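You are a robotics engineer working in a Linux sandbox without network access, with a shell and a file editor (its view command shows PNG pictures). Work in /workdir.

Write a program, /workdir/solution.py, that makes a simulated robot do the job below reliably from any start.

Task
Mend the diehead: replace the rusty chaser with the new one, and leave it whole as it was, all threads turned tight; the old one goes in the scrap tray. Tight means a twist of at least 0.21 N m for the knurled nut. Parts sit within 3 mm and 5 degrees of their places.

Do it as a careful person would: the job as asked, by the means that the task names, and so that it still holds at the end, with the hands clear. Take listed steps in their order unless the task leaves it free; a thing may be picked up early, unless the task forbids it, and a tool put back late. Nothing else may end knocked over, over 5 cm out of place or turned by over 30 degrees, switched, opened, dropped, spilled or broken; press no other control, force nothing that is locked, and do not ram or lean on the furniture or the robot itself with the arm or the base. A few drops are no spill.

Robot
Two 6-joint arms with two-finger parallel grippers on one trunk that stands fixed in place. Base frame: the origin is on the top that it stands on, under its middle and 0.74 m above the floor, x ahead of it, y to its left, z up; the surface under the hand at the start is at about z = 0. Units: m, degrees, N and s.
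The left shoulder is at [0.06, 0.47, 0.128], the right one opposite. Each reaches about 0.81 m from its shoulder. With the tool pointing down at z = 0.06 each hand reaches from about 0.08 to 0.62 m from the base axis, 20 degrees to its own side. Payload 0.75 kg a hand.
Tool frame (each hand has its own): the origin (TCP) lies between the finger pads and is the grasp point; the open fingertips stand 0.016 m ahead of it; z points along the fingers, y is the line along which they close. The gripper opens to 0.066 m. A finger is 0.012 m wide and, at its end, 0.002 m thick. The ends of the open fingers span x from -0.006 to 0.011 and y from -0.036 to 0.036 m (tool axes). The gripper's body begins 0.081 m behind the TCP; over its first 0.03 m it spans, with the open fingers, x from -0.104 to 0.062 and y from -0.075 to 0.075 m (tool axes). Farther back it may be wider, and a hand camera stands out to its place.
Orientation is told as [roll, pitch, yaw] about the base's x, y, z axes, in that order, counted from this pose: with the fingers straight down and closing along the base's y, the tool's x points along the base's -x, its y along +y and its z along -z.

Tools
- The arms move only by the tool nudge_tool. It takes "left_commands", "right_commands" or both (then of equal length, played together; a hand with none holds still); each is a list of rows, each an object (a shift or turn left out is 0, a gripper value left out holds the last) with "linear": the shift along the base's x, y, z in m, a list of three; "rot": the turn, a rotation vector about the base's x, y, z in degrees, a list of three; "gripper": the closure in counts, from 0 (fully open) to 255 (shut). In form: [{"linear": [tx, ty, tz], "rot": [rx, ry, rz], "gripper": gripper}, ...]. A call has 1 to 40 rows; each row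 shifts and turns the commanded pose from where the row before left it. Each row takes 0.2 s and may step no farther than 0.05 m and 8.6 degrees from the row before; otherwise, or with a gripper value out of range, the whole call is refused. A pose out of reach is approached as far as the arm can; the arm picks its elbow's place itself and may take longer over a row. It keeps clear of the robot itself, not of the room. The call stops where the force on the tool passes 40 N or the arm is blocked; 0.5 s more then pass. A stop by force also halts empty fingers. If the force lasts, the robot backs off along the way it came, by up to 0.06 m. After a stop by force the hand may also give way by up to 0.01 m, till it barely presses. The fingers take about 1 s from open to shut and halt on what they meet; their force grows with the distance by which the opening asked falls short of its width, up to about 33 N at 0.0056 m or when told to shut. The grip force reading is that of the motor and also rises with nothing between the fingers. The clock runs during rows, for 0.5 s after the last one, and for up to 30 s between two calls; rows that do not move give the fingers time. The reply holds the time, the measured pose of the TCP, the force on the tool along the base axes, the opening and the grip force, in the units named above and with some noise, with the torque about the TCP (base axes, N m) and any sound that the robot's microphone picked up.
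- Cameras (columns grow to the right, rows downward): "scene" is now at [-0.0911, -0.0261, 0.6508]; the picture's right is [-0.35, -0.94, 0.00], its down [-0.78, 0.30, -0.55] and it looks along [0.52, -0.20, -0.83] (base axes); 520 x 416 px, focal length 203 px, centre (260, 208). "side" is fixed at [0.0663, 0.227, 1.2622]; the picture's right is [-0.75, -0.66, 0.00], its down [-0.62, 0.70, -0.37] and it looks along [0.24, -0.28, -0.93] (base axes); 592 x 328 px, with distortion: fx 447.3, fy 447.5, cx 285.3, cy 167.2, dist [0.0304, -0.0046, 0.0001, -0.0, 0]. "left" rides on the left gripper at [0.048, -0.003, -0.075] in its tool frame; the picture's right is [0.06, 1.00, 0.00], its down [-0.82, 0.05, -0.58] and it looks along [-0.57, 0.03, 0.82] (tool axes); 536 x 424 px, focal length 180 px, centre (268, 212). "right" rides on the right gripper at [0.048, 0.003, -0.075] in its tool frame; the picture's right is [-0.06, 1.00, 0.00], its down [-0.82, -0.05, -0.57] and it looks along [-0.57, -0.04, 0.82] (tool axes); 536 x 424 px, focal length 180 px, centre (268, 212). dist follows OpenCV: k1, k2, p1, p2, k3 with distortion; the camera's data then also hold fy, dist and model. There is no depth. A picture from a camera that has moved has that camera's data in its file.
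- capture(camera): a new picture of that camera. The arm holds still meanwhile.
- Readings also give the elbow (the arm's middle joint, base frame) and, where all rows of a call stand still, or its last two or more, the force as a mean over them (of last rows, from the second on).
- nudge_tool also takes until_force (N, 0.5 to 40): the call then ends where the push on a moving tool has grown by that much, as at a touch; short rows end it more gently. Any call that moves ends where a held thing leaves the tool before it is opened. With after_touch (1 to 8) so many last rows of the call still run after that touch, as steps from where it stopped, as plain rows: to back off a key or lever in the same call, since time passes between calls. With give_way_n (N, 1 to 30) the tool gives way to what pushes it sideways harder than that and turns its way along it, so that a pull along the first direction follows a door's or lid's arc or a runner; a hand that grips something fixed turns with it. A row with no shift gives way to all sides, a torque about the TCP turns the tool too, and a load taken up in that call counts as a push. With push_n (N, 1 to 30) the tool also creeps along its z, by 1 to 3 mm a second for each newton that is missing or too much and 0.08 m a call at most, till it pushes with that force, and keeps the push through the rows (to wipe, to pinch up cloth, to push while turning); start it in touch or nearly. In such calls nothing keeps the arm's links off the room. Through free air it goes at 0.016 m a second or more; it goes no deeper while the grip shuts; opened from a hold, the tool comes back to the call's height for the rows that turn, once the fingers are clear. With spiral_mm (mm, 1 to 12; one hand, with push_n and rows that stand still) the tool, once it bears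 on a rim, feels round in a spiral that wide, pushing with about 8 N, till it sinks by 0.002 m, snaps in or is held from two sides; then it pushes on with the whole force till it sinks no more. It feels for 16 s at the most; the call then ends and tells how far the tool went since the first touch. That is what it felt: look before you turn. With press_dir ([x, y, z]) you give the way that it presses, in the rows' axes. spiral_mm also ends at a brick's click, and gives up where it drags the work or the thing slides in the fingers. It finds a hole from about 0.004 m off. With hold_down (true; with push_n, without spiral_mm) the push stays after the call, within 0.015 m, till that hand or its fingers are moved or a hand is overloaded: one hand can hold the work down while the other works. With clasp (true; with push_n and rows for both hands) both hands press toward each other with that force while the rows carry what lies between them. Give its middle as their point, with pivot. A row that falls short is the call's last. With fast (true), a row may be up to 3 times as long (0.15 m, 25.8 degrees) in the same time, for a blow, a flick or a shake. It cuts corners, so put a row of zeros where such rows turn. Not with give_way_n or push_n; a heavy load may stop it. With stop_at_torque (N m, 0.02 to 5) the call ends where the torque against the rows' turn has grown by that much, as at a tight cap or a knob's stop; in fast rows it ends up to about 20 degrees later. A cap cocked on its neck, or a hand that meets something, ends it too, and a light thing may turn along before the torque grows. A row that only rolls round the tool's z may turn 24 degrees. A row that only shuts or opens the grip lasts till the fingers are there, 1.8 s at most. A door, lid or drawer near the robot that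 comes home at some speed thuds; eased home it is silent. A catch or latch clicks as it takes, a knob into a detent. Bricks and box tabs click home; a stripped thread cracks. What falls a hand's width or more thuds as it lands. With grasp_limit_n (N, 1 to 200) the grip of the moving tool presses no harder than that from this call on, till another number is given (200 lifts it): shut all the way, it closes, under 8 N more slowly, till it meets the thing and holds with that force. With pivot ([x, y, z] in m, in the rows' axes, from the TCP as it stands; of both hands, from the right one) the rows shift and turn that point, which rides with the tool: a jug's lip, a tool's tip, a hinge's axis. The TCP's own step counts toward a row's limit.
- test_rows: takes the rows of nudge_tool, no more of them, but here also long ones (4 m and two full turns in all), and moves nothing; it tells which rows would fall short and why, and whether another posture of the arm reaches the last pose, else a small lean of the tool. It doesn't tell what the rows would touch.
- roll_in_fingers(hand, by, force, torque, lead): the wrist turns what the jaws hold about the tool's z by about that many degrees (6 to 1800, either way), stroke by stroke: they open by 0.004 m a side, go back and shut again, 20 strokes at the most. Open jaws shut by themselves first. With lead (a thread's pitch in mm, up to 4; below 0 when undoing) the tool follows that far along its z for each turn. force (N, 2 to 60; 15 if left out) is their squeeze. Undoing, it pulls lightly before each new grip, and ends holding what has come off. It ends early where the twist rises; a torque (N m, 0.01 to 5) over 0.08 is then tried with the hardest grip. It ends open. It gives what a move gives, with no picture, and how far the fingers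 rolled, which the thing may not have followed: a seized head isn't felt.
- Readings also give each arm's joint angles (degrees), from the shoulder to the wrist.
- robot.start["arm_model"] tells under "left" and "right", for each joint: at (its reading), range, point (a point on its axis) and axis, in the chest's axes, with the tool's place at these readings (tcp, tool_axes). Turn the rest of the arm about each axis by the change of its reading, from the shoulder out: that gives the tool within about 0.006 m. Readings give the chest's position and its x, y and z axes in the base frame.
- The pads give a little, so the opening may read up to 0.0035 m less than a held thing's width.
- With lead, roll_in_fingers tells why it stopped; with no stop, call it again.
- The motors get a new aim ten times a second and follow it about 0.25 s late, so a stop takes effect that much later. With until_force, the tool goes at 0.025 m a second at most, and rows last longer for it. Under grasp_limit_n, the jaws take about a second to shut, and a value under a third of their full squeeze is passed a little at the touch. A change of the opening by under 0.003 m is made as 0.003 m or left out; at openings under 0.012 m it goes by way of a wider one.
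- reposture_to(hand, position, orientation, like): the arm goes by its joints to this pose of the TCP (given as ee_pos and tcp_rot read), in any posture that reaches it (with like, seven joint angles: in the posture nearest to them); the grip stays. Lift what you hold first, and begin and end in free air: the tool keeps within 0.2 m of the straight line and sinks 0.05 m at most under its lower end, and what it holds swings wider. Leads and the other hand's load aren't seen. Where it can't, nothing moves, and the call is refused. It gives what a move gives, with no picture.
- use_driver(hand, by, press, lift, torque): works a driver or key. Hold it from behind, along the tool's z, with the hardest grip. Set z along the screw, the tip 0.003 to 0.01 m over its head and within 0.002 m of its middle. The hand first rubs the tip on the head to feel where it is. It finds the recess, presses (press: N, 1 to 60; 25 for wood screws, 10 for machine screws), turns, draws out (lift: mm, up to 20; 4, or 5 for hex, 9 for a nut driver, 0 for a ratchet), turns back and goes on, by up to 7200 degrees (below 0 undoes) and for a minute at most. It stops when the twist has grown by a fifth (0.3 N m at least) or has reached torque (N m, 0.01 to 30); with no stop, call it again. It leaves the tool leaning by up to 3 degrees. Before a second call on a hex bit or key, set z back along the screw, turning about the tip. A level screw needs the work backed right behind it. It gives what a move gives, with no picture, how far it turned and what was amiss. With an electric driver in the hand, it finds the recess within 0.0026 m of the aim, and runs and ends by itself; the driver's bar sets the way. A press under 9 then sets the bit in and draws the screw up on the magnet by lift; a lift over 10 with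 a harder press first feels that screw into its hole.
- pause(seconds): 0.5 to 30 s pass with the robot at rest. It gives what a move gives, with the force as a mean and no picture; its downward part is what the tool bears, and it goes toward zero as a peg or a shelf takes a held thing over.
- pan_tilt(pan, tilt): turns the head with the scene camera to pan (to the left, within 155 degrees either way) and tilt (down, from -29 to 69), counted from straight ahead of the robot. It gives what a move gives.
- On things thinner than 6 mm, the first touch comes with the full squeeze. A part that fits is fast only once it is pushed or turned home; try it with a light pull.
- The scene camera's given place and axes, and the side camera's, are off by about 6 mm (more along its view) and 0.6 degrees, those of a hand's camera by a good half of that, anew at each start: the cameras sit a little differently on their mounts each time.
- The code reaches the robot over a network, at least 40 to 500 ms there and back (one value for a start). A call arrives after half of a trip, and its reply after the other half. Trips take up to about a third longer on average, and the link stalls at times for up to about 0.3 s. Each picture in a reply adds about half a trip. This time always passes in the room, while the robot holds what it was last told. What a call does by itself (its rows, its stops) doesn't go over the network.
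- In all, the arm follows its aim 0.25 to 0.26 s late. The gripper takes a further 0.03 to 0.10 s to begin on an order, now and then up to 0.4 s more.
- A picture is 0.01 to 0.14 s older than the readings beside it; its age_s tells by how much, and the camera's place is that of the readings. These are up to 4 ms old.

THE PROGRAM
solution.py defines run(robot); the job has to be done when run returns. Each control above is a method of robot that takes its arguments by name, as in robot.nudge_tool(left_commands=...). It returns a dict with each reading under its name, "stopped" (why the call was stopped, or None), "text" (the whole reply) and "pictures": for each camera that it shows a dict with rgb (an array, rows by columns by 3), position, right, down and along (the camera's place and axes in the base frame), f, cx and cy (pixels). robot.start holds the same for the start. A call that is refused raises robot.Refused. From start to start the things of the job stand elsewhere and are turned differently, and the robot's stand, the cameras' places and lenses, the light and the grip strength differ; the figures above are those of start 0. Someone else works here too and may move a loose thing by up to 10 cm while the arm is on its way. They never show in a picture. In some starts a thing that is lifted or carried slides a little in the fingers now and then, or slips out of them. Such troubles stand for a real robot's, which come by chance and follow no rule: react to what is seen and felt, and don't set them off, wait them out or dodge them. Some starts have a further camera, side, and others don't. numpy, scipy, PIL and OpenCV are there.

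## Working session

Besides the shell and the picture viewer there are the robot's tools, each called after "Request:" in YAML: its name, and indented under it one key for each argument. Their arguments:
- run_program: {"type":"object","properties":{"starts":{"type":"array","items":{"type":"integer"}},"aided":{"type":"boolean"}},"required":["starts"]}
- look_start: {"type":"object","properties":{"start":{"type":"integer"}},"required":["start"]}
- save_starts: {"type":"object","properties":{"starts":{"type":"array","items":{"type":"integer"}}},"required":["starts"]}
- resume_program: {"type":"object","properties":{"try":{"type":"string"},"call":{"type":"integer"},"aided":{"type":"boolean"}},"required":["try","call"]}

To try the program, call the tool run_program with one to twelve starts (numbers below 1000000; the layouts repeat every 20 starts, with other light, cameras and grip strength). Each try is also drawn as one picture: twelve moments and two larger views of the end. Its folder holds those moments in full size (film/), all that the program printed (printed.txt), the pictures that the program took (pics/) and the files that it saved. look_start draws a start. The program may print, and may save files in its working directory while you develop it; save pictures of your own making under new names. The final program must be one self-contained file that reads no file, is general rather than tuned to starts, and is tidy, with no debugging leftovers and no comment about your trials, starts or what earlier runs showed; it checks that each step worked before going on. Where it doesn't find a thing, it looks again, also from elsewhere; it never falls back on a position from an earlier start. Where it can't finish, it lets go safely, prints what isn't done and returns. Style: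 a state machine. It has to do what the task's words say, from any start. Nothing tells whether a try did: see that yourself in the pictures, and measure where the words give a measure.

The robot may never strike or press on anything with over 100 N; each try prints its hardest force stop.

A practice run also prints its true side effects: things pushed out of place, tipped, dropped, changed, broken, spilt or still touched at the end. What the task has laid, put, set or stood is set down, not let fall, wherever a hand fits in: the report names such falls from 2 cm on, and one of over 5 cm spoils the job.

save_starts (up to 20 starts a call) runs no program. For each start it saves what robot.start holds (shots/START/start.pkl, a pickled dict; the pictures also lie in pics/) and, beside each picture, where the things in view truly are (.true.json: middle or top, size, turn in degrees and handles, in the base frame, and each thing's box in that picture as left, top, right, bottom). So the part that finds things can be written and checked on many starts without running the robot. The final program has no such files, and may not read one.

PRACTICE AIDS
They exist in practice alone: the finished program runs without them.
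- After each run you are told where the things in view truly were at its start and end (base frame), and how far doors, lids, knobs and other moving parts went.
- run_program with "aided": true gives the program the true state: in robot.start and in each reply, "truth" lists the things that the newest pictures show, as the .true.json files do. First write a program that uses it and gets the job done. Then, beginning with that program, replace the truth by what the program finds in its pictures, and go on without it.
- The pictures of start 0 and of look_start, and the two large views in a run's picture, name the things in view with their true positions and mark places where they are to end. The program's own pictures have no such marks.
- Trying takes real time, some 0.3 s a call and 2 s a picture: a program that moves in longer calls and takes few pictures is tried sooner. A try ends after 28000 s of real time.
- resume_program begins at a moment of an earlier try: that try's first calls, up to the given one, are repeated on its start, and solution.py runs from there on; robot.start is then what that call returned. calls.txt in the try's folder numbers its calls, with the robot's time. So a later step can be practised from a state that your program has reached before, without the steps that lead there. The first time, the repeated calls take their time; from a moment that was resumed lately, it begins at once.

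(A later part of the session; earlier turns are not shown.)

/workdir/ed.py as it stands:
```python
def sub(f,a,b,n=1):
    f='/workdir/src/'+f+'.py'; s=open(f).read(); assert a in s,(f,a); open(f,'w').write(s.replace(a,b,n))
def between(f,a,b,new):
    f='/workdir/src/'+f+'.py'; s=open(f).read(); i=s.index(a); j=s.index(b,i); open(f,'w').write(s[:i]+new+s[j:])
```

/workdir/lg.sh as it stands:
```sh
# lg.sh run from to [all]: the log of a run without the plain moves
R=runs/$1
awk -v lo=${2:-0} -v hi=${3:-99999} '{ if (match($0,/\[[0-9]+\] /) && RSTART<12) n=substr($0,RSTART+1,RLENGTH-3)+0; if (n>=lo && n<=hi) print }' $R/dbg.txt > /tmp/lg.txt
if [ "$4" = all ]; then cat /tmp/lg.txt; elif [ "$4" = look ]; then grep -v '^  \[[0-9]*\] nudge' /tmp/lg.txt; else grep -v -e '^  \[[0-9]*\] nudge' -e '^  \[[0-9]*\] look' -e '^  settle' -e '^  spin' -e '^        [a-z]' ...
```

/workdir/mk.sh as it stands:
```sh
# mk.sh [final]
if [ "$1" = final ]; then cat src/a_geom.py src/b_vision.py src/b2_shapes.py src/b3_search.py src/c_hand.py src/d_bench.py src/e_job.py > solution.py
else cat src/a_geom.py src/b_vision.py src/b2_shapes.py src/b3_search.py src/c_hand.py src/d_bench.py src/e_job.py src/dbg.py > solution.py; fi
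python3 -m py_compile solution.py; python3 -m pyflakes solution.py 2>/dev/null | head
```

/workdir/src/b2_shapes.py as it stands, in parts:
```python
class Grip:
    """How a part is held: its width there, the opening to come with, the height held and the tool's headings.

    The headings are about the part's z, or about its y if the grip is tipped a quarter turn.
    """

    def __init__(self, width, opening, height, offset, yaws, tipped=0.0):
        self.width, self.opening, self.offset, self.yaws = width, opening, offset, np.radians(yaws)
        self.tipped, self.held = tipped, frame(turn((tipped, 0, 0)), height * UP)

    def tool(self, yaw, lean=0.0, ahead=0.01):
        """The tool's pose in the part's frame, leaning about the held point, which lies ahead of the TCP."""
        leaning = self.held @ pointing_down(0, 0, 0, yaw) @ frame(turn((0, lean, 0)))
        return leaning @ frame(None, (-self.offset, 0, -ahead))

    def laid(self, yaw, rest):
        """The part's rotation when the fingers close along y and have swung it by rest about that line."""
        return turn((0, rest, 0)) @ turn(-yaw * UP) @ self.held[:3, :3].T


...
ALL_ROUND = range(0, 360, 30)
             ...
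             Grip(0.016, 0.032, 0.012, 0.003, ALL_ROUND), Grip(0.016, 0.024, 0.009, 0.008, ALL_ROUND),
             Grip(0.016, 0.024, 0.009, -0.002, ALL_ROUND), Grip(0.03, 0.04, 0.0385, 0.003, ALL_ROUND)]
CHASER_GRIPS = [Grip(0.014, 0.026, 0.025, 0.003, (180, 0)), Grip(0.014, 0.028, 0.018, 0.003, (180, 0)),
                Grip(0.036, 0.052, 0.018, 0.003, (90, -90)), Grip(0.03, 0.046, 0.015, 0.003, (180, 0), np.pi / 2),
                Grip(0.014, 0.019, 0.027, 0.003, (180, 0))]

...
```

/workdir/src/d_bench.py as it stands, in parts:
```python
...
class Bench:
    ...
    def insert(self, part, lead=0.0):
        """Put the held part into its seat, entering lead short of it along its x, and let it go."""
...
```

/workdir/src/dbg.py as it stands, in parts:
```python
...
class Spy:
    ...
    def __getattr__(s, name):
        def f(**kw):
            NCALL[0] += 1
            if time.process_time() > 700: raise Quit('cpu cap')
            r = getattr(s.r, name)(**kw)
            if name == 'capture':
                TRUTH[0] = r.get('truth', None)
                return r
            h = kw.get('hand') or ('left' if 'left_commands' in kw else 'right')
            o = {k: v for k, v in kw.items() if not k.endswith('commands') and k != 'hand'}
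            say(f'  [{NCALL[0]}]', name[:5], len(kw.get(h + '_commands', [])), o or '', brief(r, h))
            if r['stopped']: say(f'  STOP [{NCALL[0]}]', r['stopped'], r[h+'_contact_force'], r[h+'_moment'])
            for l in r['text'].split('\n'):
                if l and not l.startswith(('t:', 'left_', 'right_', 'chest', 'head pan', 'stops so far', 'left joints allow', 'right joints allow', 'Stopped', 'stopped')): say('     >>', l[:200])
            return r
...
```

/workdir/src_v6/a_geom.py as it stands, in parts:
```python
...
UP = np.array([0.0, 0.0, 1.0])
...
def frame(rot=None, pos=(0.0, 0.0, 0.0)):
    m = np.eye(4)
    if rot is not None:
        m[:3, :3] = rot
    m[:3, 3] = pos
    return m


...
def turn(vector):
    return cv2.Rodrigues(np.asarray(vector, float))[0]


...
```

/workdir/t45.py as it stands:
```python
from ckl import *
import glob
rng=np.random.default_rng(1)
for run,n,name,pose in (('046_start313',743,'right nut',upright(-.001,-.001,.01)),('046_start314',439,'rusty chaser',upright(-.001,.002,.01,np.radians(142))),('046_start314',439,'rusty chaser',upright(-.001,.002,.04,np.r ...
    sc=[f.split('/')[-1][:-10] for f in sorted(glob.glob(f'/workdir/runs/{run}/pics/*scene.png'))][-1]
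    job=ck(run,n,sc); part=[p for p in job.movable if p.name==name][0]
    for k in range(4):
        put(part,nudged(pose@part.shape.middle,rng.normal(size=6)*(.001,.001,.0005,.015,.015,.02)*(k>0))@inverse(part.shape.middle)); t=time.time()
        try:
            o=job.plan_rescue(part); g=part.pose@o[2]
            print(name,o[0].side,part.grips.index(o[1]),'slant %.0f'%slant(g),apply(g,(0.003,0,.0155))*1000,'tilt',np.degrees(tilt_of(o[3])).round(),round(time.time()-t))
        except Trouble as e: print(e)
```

```bash
cd /workdir && cat > /tmp/e.py <<'EOF'
import sys; sys.path.insert(0,'/workdir')
from ed import *
sub('b2_shapes',"Grip(0.03, 0.04, 0.0385, 0.003, ALL_ROUND)]","Grip(0.03, 0.04, 0.0335, 0.003, ALL_ROUND, short=0.005)]")
sub('b2_shapes',"Grip(0.014, 0.019, 0.027, 0.003, (180, 0))]","Grip(0.014, 0.019, 0.015, 0.003, (180, 0), short=0.012)]")
sub('b2_shapes','''    The headings are about the part's z, or about its y if the grip is tipped a quarter turn.
    """

    def __init__(self, width, opening, height, offset, yaws, tipped=0.0):
        self.width, self.opening, self.offset, self.yaws = width, opening, offset, np.radians(yaws)
        self.tipped, self.held = tipped, frame(turn((tipped, 0, 0)), height * UP)
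''','''    The headings are about the part's z, or about its y if the grip is tipped a quarter turn.
    In a narrow place the fingers stay short, and hold with their very tips.
    """

    def __init__(self, width, opening, height, offset, yaws, tipped=0.0, short=0.0):
        self.width, self.opening, self.offset, self.yaws = width, opening, offset, np.radians(yaws)
        self.tipped, self.short, self.held = tipped, short, frame(turn((tipped, 0, 0)), height * UP)
''')
sub('b2_shapes',"(-self.offset, 0, -ahead))","(-self.offset, 0, -ahead - self.short))")
EOF
python3 /tmp/e.py; sed -i "s/@frame(turn((np.pi,0,0))))):/@frame(turn((np.pi,0,0)))),('046_start314',439,'rusty chaser',fr((1,1,28),(.3,1,0),(0,0,1)))):/" t45.py; python3 t45.py; sh mk.sh; awk 'length>120' src/[a-e]_*.py src/b[23]*.py
```

```text
right nut left 5 slant 0 [-1. -1. 47.] tilt 0.0 7
right nut left 5 slant 0 [-1.53 -0.49 47.18] tilt 0.0 7
right nut left 5 slant 1 [-1.73 -1.32 46.76] tilt 0.0 6
right nut left 5 slant 1 [-1.53 -1.2  43.  ] tilt 0.0 6
rusty chaser right 4 slant 6 [-0.46  1.58 31.46] tilt 0.0 1
rusty chaser right 4 slant 2 [ 1.22  0.57 35.31] tilt 0.0 1
rusty chaser right 4 slant 1 [-1.71  0.34 35.58] tilt 0.0 1
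rusty chaser right 4 slant 6 [-0.54  0.62 31.41] tilt 0.0 1
rusty chaser right 4 slant 6 [-0.46  1.58 31.46] tilt 180.0 1
rusty chaser right 4 slant 1 [-0.32  0.93 35.96] tilt 180.0 1
rusty chaser right 4 slant 1 [-0.91  2.45 35.01] tilt 180.0 1
rusty chaser right 4 slant 1 [-0.57  2.72 34.67] tilt 180.0 1
rusty chaser right 4 slant 6 [ 0.92  0.75 30.49] tilt 90.0 1
rusty chaser left 4 slant 1 [ 0.83  0.55 30.89] tilt 90.0 1
rusty chaser right 4 slant 0 [ 1.93  1.68 34.18] tilt 90.0 1
rusty chaser left 4 slant 1 [ 1.98  1.28 34.45] tilt 90.0 1
```

Request:
run_program:
  starts: [313,314]
  aided: true

```text
start 313: the program ran to its end; ended at 2578 s after 1224 calls; force stops 0; side effects: none; picture: runs/047_start313/film.png
truly, at the start (base frame, m): chaser middle [0.331, 0.009, 0.045], turned -45.0 degrees; chaser middle [0.331, 0.057, 0.045], turned 45.0 degrees; new chaser middle [0.383, 0.178, 0.015], turned -167.0 degrees; chaser middle [0.283, 0.009, 0.045], turned -135.0 degrees; die head cover middle [0.307, 0.033, 0.07], turned -90.0 degrees; pipe guide middle [0.307, 0.033, 0.077], turned -90.0 degrees; knurled nut middle [0.307, 0.078, 0.086], turned -90.0 degrees; knurled nut middle [0.307, -0.012, 0.086], turned -90.0 degrees; rusty chaser middle [0.283, 0.057, 0.045], turned 135.0 degrees; scrap tray top [0.354, -0.156, 0.004], turned -90.0 degrees; stop rod middle [0.374, 0.25, 0.059], turned -90.0 degrees; scrap tray middle [0.354, -0.156, 0.015], turned -90.0 degrees; taper shank middle [0.287, 0.29, 0.047], turned -90.0 degrees; planet pin middle [0.2, 0.235, 0.036], turned -90.0 degrees; sun gear spindle middle [0.374, 0.33, 0.058], turned -90.0 degrees; planet pin middle [0.2, 0.282, 0.036], turned -90.0 degrees
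truly, at the end (base frame, m): chaser middle [0.331, 0.009, 0.045], turned -45.0 degrees; chaser middle [0.33, 0.057, 0.045], turned 45.0 degrees; new chaser middle [0.283, 0.057, 0.045], turned 135.0 degrees; die head cover middle [0.307, 0.033, 0.071], turned -90.0 degrees; pipe guide middle [0.307, 0.032, 0.077], turned -90.0 degrees; knurled nut middle [0.307, 0.078, 0.086], turned -33.0 degrees; knurled nut middle [0.307, -0.012, 0.086], turned -2.0 degrees; rusty chaser middle [0.353, -0.155, 0.019], turned 91.0 degrees; scrap tray top [0.354, -0.156, 0.004], turned -90.0 degrees; blue ringed tap middle [0.287, -0.344, 0.064], turned -90.0 degrees; red ringed tap middle [0.222, -0.344, 0.054], turned -90.0 degrees; taper shank middle [0.287, 0.29, 0.047], turned -90.0 degrees; yellow ringed tap middle [0.352, -0.344, 0.049], turned -90.0 degrees; planet pin middle [0.2, 0.329, 0.036], turned -90.0 degrees; sun gear spindle middle [0.374, 0.33, 0.058], turned -90.0 degrees; planet pin middle [0.2, 0.282, 0.036], turned -90.0 degrees
[486] The left nut is tight at 0.47 N m.
[509] INJECTED drop of right nut [ 0. -0. 89.]
[515] fit_nuts: the right nut has left the fingers
[517] LOST right nut last [  0. -10.] [([0.0, 45.0, 86.0], 178.0, 0), ([0.0, 3.0, 31.0], -23.0, 5)]
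[738] LOST right nut last [-0.  0.] [([-17.0, 120.0, 20.0], -100.0, 0), ([-1.0, 4.0, 30.0], -23.0, 0)]
[1057] The left nut is tight at 0.44 N m.
[1186] The right nut is tight at 0.49 N m.
[1224] Done: the new chaser is in, the die head is whole and the rusty chaser is in the scrap tray.
[1224] END None t=2578 cpu=244

start 314: the program ran to its end; ended at 2611 s after 1134 calls; force stops 0; side effects: none; picture: runs/047_start314/film.png
truly, at the start (base frame, m): chaser middle [0.381, -0.041, 0.045], turned -45.0 degrees; chaser middle [0.381, 0.007, 0.045], turned 45.0 degrees; new chaser middle [0.337, 0.114, 0.015], turned -21.0 degrees; die head cover middle [0.357, -0.017, 0.07], turned -90.0 degrees; pipe guide middle [0.357, -0.017, 0.077], turned -90.0 degrees; knurled nut middle [0.357, 0.028, 0.086], turned -90.0 degrees; knurled nut middle [0.357, -0.062, 0.086], turned -90.0 degrees; scrap tray top [0.318, -0.196, 0.004], turned -98.0 degrees; stop rod middle [0.424, 0.2, 0.059], turned -90.0 degrees; scrap tray middle [0.318, -0.196, 0.015], turned -98.0 degrees; planet pin middle [0.25, 0.185, 0.036], turned -90.0 degrees; taper shank middle [0.337, 0.24, 0.047], turned -90.0 degrees; planet pin middle [0.25, 0.232, 0.036], turned -90.0 degrees; blue banded die middle [0.27, -0.31, 0.011], turned -90.0 degrees; red banded die middle [0.344, -0.31, 0.007], turned -90.0 degrees; sun gear spindle middle [0.424, 0.28, 0.058], turned -90.0 degrees
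truly, at the end (base frame, m): chaser middle [0.381, -0.041, 0.045], turned -45.0 degrees; chaser middle [0.381, 0.007, 0.045], turned 45.0 degrees; new chaser middle [0.333, 0.007, 0.045], turned 136.0 degrees; die head cover middle [0.357, -0.017, 0.071], turned -90.0 degrees; pipe guide middle [0.356, -0.017, 0.077], turned -85.0 degrees; knurled nut middle [0.357, 0.028, 0.086], turned 149.0 degrees; knurled nut middle [0.357, -0.062, 0.086], turned 113.0 degrees; rusty chaser middle [0.32, -0.196, 0.019], turned 172.0 degrees; scrap tray top [0.318, -0.196, 0.004], turned -98.0 degrees; red ringed tap middle [0.272, -0.394, 0.054], turned -90.0 degrees; blue ringed tap middle [0.337, -0.394, 0.064], turned -90.0 degrees; planet pin middle [0.25, 0.279, 0.036], turned -90.0 degrees; rod buffer middle [0.25, 0.332, 0.023], turned -90.0 degrees; thrust collar middle [0.25, 0.388, 0.016], turned -90.0 degrees; planet pin middle [0.25, 0.232, 0.036], turned -90.0 degrees; flanged bush middle [0.25, 0.446, 0.021], turned -90.0 degrees
[322] INJECTED drop of rusty chaser [-2.  1. 64.]
[328] scrap_rusty_chaser: the rusty chaser has left the fingers
[330] LOST rusty chaser last [-3.  2.] [([-2.0, 0.0, 25.0], 134.0, 0)]
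[366] clear_bore: the left hand was stopped: stopped in row 12 (left hand): the held thing left the tool; the commanded pose is now the measured one
[368] LOST old chaser last [-200.  242.] [([24.0, -24.0, 45.0], -45.0, 0), ([24.0, 25.0, 68.0], 45.0, 0), ([-24.0, -24.0, 45.0], -135.0, 0)]
[439] clear_bore: the left hand was stopped: it has met something
[439] LOST old chaser last [-175.  222.] [([24.0, -24.0, 45.0], -45.0, 0), ([-161.0, 215.0, 7.0], 63.0, 90), ([-24.0, -24.0, 45.0], -135.0, 0)]
[612] LOST rusty chaser last [-1.  0.] [([-2.0, 0.0, 25.0], 134.0, 0)]
[982] The left nut is tight at 0.48 N m.
[1091] The right nut is tight at 0.48 N m.
[1134] Done: the new chaser is in, the die head is whole and the rusty chaser is in the scrap tray.
[1134] END None t=2611 cpu=410
```

```bash
cd /workdir; W=200 sh lg.sh 047_start314 368 428 | head -14;  W=170 sh lg.sh 047_start314 428 441 all | head -24; W=200 sh lg.sh 047_start314 441 612 | grep -e seek -e plan_ -e let_go -e hold
```

```text
CK 368 lost old chaser
!! [368] LOST old chaser last [-200.  242.] [([24.0, -24.0, 45.0], -45.0, 0), ([24.0, 25.0, 68.0], 45.0, 0), ([-24.0, -24.0, 45.0], -135.0, 0)]
  * [379] survey steel cpu 15.2 n=0 [-105.  300.   15.] t0 s0.01 f0.03 o0.0; [-94. 199.  18.] t90 s0.04 f0.09 o0.0; [-106.  249.   18.] t90 s0.01 f0.03 o0.0; [-159.  217.   15.] t0 s0.12 f0.23 o0.4; [
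  * [389] survey steel cpu 26.4 n=1 [-162.  214.    7.] t89 s0.13 f0.18 o1.0; [-118.  203.   15.] t180 s0.02 f0.06 o0.0; [-50. 136.  44.] t37 s-0.02 f-0.08 o1.0; [-106.  286.   15.] t179 s-0.03 f-0.05
  * [400] survey steel cpu 40.3 n=0 [18. -5. 69.] t51 s-0.08 f-0.16 o1.0; [-32.  -5.  63.] t44 s0.06 f0.10 o1.0; [  8. -35.  66.] t50 s0.13 f0.24 o1.0; [-22.   9.  62.] t60 s-0.00 f-0.00 o1.0; [22. 25
  * [400] examine False old chaser mid [13.  9. 61.] tilt 116 z [ 0.28 -0.85 -0.44] x [ 0.9   0.39 -0.19] seated False | err [-11.  33.  16.] Tyaw -45.0 Ttilt 0
  * [411] survey steel cpu 12.2 n=3 [-154.  214.    7.] t91 s0.24 f0.34 o1.0; [-343.  402.   15.] t180 s0.20 f0.41 o0.8; [-164.  214.   15.] t0 s0.22 f0.38 o1.0; [-343.  401.   15.] t0 s0.19 f0.39 o0.
  [428] nudge 2  t=1062.6 l [0.2577, 0.1842, 0.1325] [0.0, -1.7, 162.2] F[-0.7, -0.4, 1.3] M[0.03, 0.08, 0.02] w=0.066 g=0.2
  [429] look l [-100.  198.  132.] d [ 0.1  0.2 -0.2] [ 0.1 -0.   0. ] diehe:28/28
  * [429] survey steel cpu 4.9 n=2 [-161.  215.    7.] t90 s1.06 f0.79 o1.0; [-161.  216.    8.] t91 s1.02 f0.77 o1.0;
  * [429] examine True old chaser mid [-161.  215.    7.] tilt 90 z [ 0.9  -0.45  0.  ] x [0.45 0.9  0.  ] seated False | err [-0. -0.  0.] Tyaw 63.0 Ttilt 90
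  * [429] seek old chaser mid [-161.  215.    7.] tilt 90 z [ 0.9  -0.45  0.  ] x [0.45 0.9  0.  ] seated False | err [-0. -0.  0.] Tyaw 63.0 Ttilt 90
  [430] nudge 2  t=1072.2 l [0.258, 0.1824, 0.1413] [0.0, -1.3, 161.9] F[0.2, -0.5, -2.5] M[-0.05, -0.05, -0.01] w=0.066 g=0.1
  [431] nudge 39  t=1080.8 l [0.2275, 0.3522, 0.2425] [-0.9, 1.0, -33.6] F[0.0, -0.3, -2.9] M[-0.05, -0.05, 0.02] w=0.066 g=0.0
  * [432] plan_rescue left grip 2 slant 24 -> place [-231.  223.    7.] tilt 90 slant 24
  [433] nudge 35  t=1089.6 l [0.1976, 0.2068, 0.1567] [-1.4, 22.8, 152.6] F[0.5, -0.1, 1.9] M[0.06, 0.08, 0.02] w=0.0519 g=0.0
  [434] nudge 6  t=1091.6 l [0.1968, 0.2048, 0.0553] [-1.3, 23.5, 153.2] F[0.4, -0.1, 1.1] M[0.11, 0.02, 0.07] w=0.0519 g=0.0
  [435] look l [-166.  216.   56.] d [ 0. -0.  0.] [ 0. -0. -0.] diehe:0/0
  [436] nudge 2  t=1093.2 l [0.1959, 0.2054, 0.0447] [-1.5, 23.3, 152.7] F[1.0, 0.1, 1.4] M[0.08, 0.04, 0.03] w=0.0519 g=0.0
  settle 1 [-0.4 -0.6  1.7] [ 0.1 -0.  -0.4]
  [437] nudge 6  t=1095.2 l [0.1973, 0.2048, 0.0204] [-1.3, 24.0, 153.6] F[-6.4, 5.5, 14.7] M[0.39, -0.29, 0.31] w=0.0525 g=1.9
  [438] nudge 2  t=1096.3 l [0.1974, 0.2048, 0.0204] [-1.3, 24.1, 153.6] F[-4.5, 3.1, 14.1] M[0.36, -0.31, 0.29] w=0.0525 g=1.2
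  [439] nudge 2  t=1097.5 l [0.1972, 0.2049, 0.0203] [-1.5, 24.0, 153.2] F[-4.0, 4.7, 16.8] M[0.39, -0.43, 0.19] w=0.0525 g=0.9
!! [439] clear_bore: the left hand was stopped: it has met something
CK 439 lost old chaser
!! [439] LOST old chaser last [-175.  222.] [([24.0, -24.0, 45.0], -45.0, 0), ([-161.0, 215.0, 7.0], 63.0, 90), ([-24.0, -24.0, 45.0], -135.0, 0)]
  [440] nudge 6  t=1099.5 l [0.1926, 0.2061, 0.1597] [-0.8, 23.3, 153.7] F[0.2, -1.1, -3.2] M[-0.1, -0.05, -0.05] w=0.0519 g=0.0
  [441] nudge 33  t=1106.8 l [0.182, 0.2257, 0.1882] [-0.7, 1.6, -62.4] F[-1.4, 1.2, -1.7] M[-0.09, -0.08, -0.02] w=0.066 g=0.1
  * [468] seek old chaser mid [-161.  215.    7.] tilt 91 z [ 0.92 -0.4  -0.01] x [0.4  0.92 0.01] seated False | err [ 0. -0.  0.] Tyaw 63.0 Ttilt 90
  * [471] plan_rescue left grip 2 slant 23 -> place [-301.  165.    7.] tilt 90 slant 24
  * [478] hold old chaser left [19.6  0.   6.6] [-52.2   0. ] w=0.0348 g=33.0 q=[ 74.  -1. 140. -35.  33.  79.]
  * let_go old chaser [ 0.   0.  -0.2] [-0.2 -0.3 -0. ] [-1.4, 3.9, 13.3]
  * [519] seek old chaser mid [-285.  164.    7.] tilt 90 z [1.   0.01 0.  ] x [-0.01  1.    0.01] seated False | err [-0.  0.  0.] Tyaw 89.0 Ttilt 90
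  * [522] plan_rescue left grip 2 slant 54 -> place [-203.  243.    0.] tilt 0 slant 36
  * [530] hold old chaser left [-8.5 -0.  27.8] [33.6  0. ] w=0.0348 g=32.7 q=[  59.   27.  115.   46.   79. -148.]
  * let_go old chaser [ 0.   0.  -1.1] [ 0.2 -0.3  0. ] [-1.3, 1.4, 12.7]
  * [566] seek old chaser mid [-203.  244.   15.] tilt 0 z [0. 0. 1.] x [-0.86  0.5   0.  ] seated False | err [ 0. -0.  0.] Tyaw 150.0 Ttilt 0
  * [575] hold old chaser right [ 4.9  0.  35.3] [-0.7  0. ] w=0.0132 g=33.1 q=[58. 35. 69. -2. 76. 14.]
  * let_go old chaser [0.  0.  0.8] [ 0.6  0.  -0. ] [0.2, -6.1, 19.7]
  * [598] hold old chaser right [ 3.1  0.  35.1] [-0.1  0. ] w=0.0132 g=33.0 q=[53. 41. 59. -2. 80. 99.]
  * let_go old chaser [0.  0.  1.4] [ 0.4 -0.2 -0. ] [-1.0, -2.6, 16.9]
```

```bash
cd /workdir && mv stress.txt stress_047.txt && rm -rf src_v7 && cp -r src src_v7 && sed -i 's/time.process_time() > 700/time.process_time() > 900/' src/dbg.py && sh mk.sh
```

```text
(no output)
```

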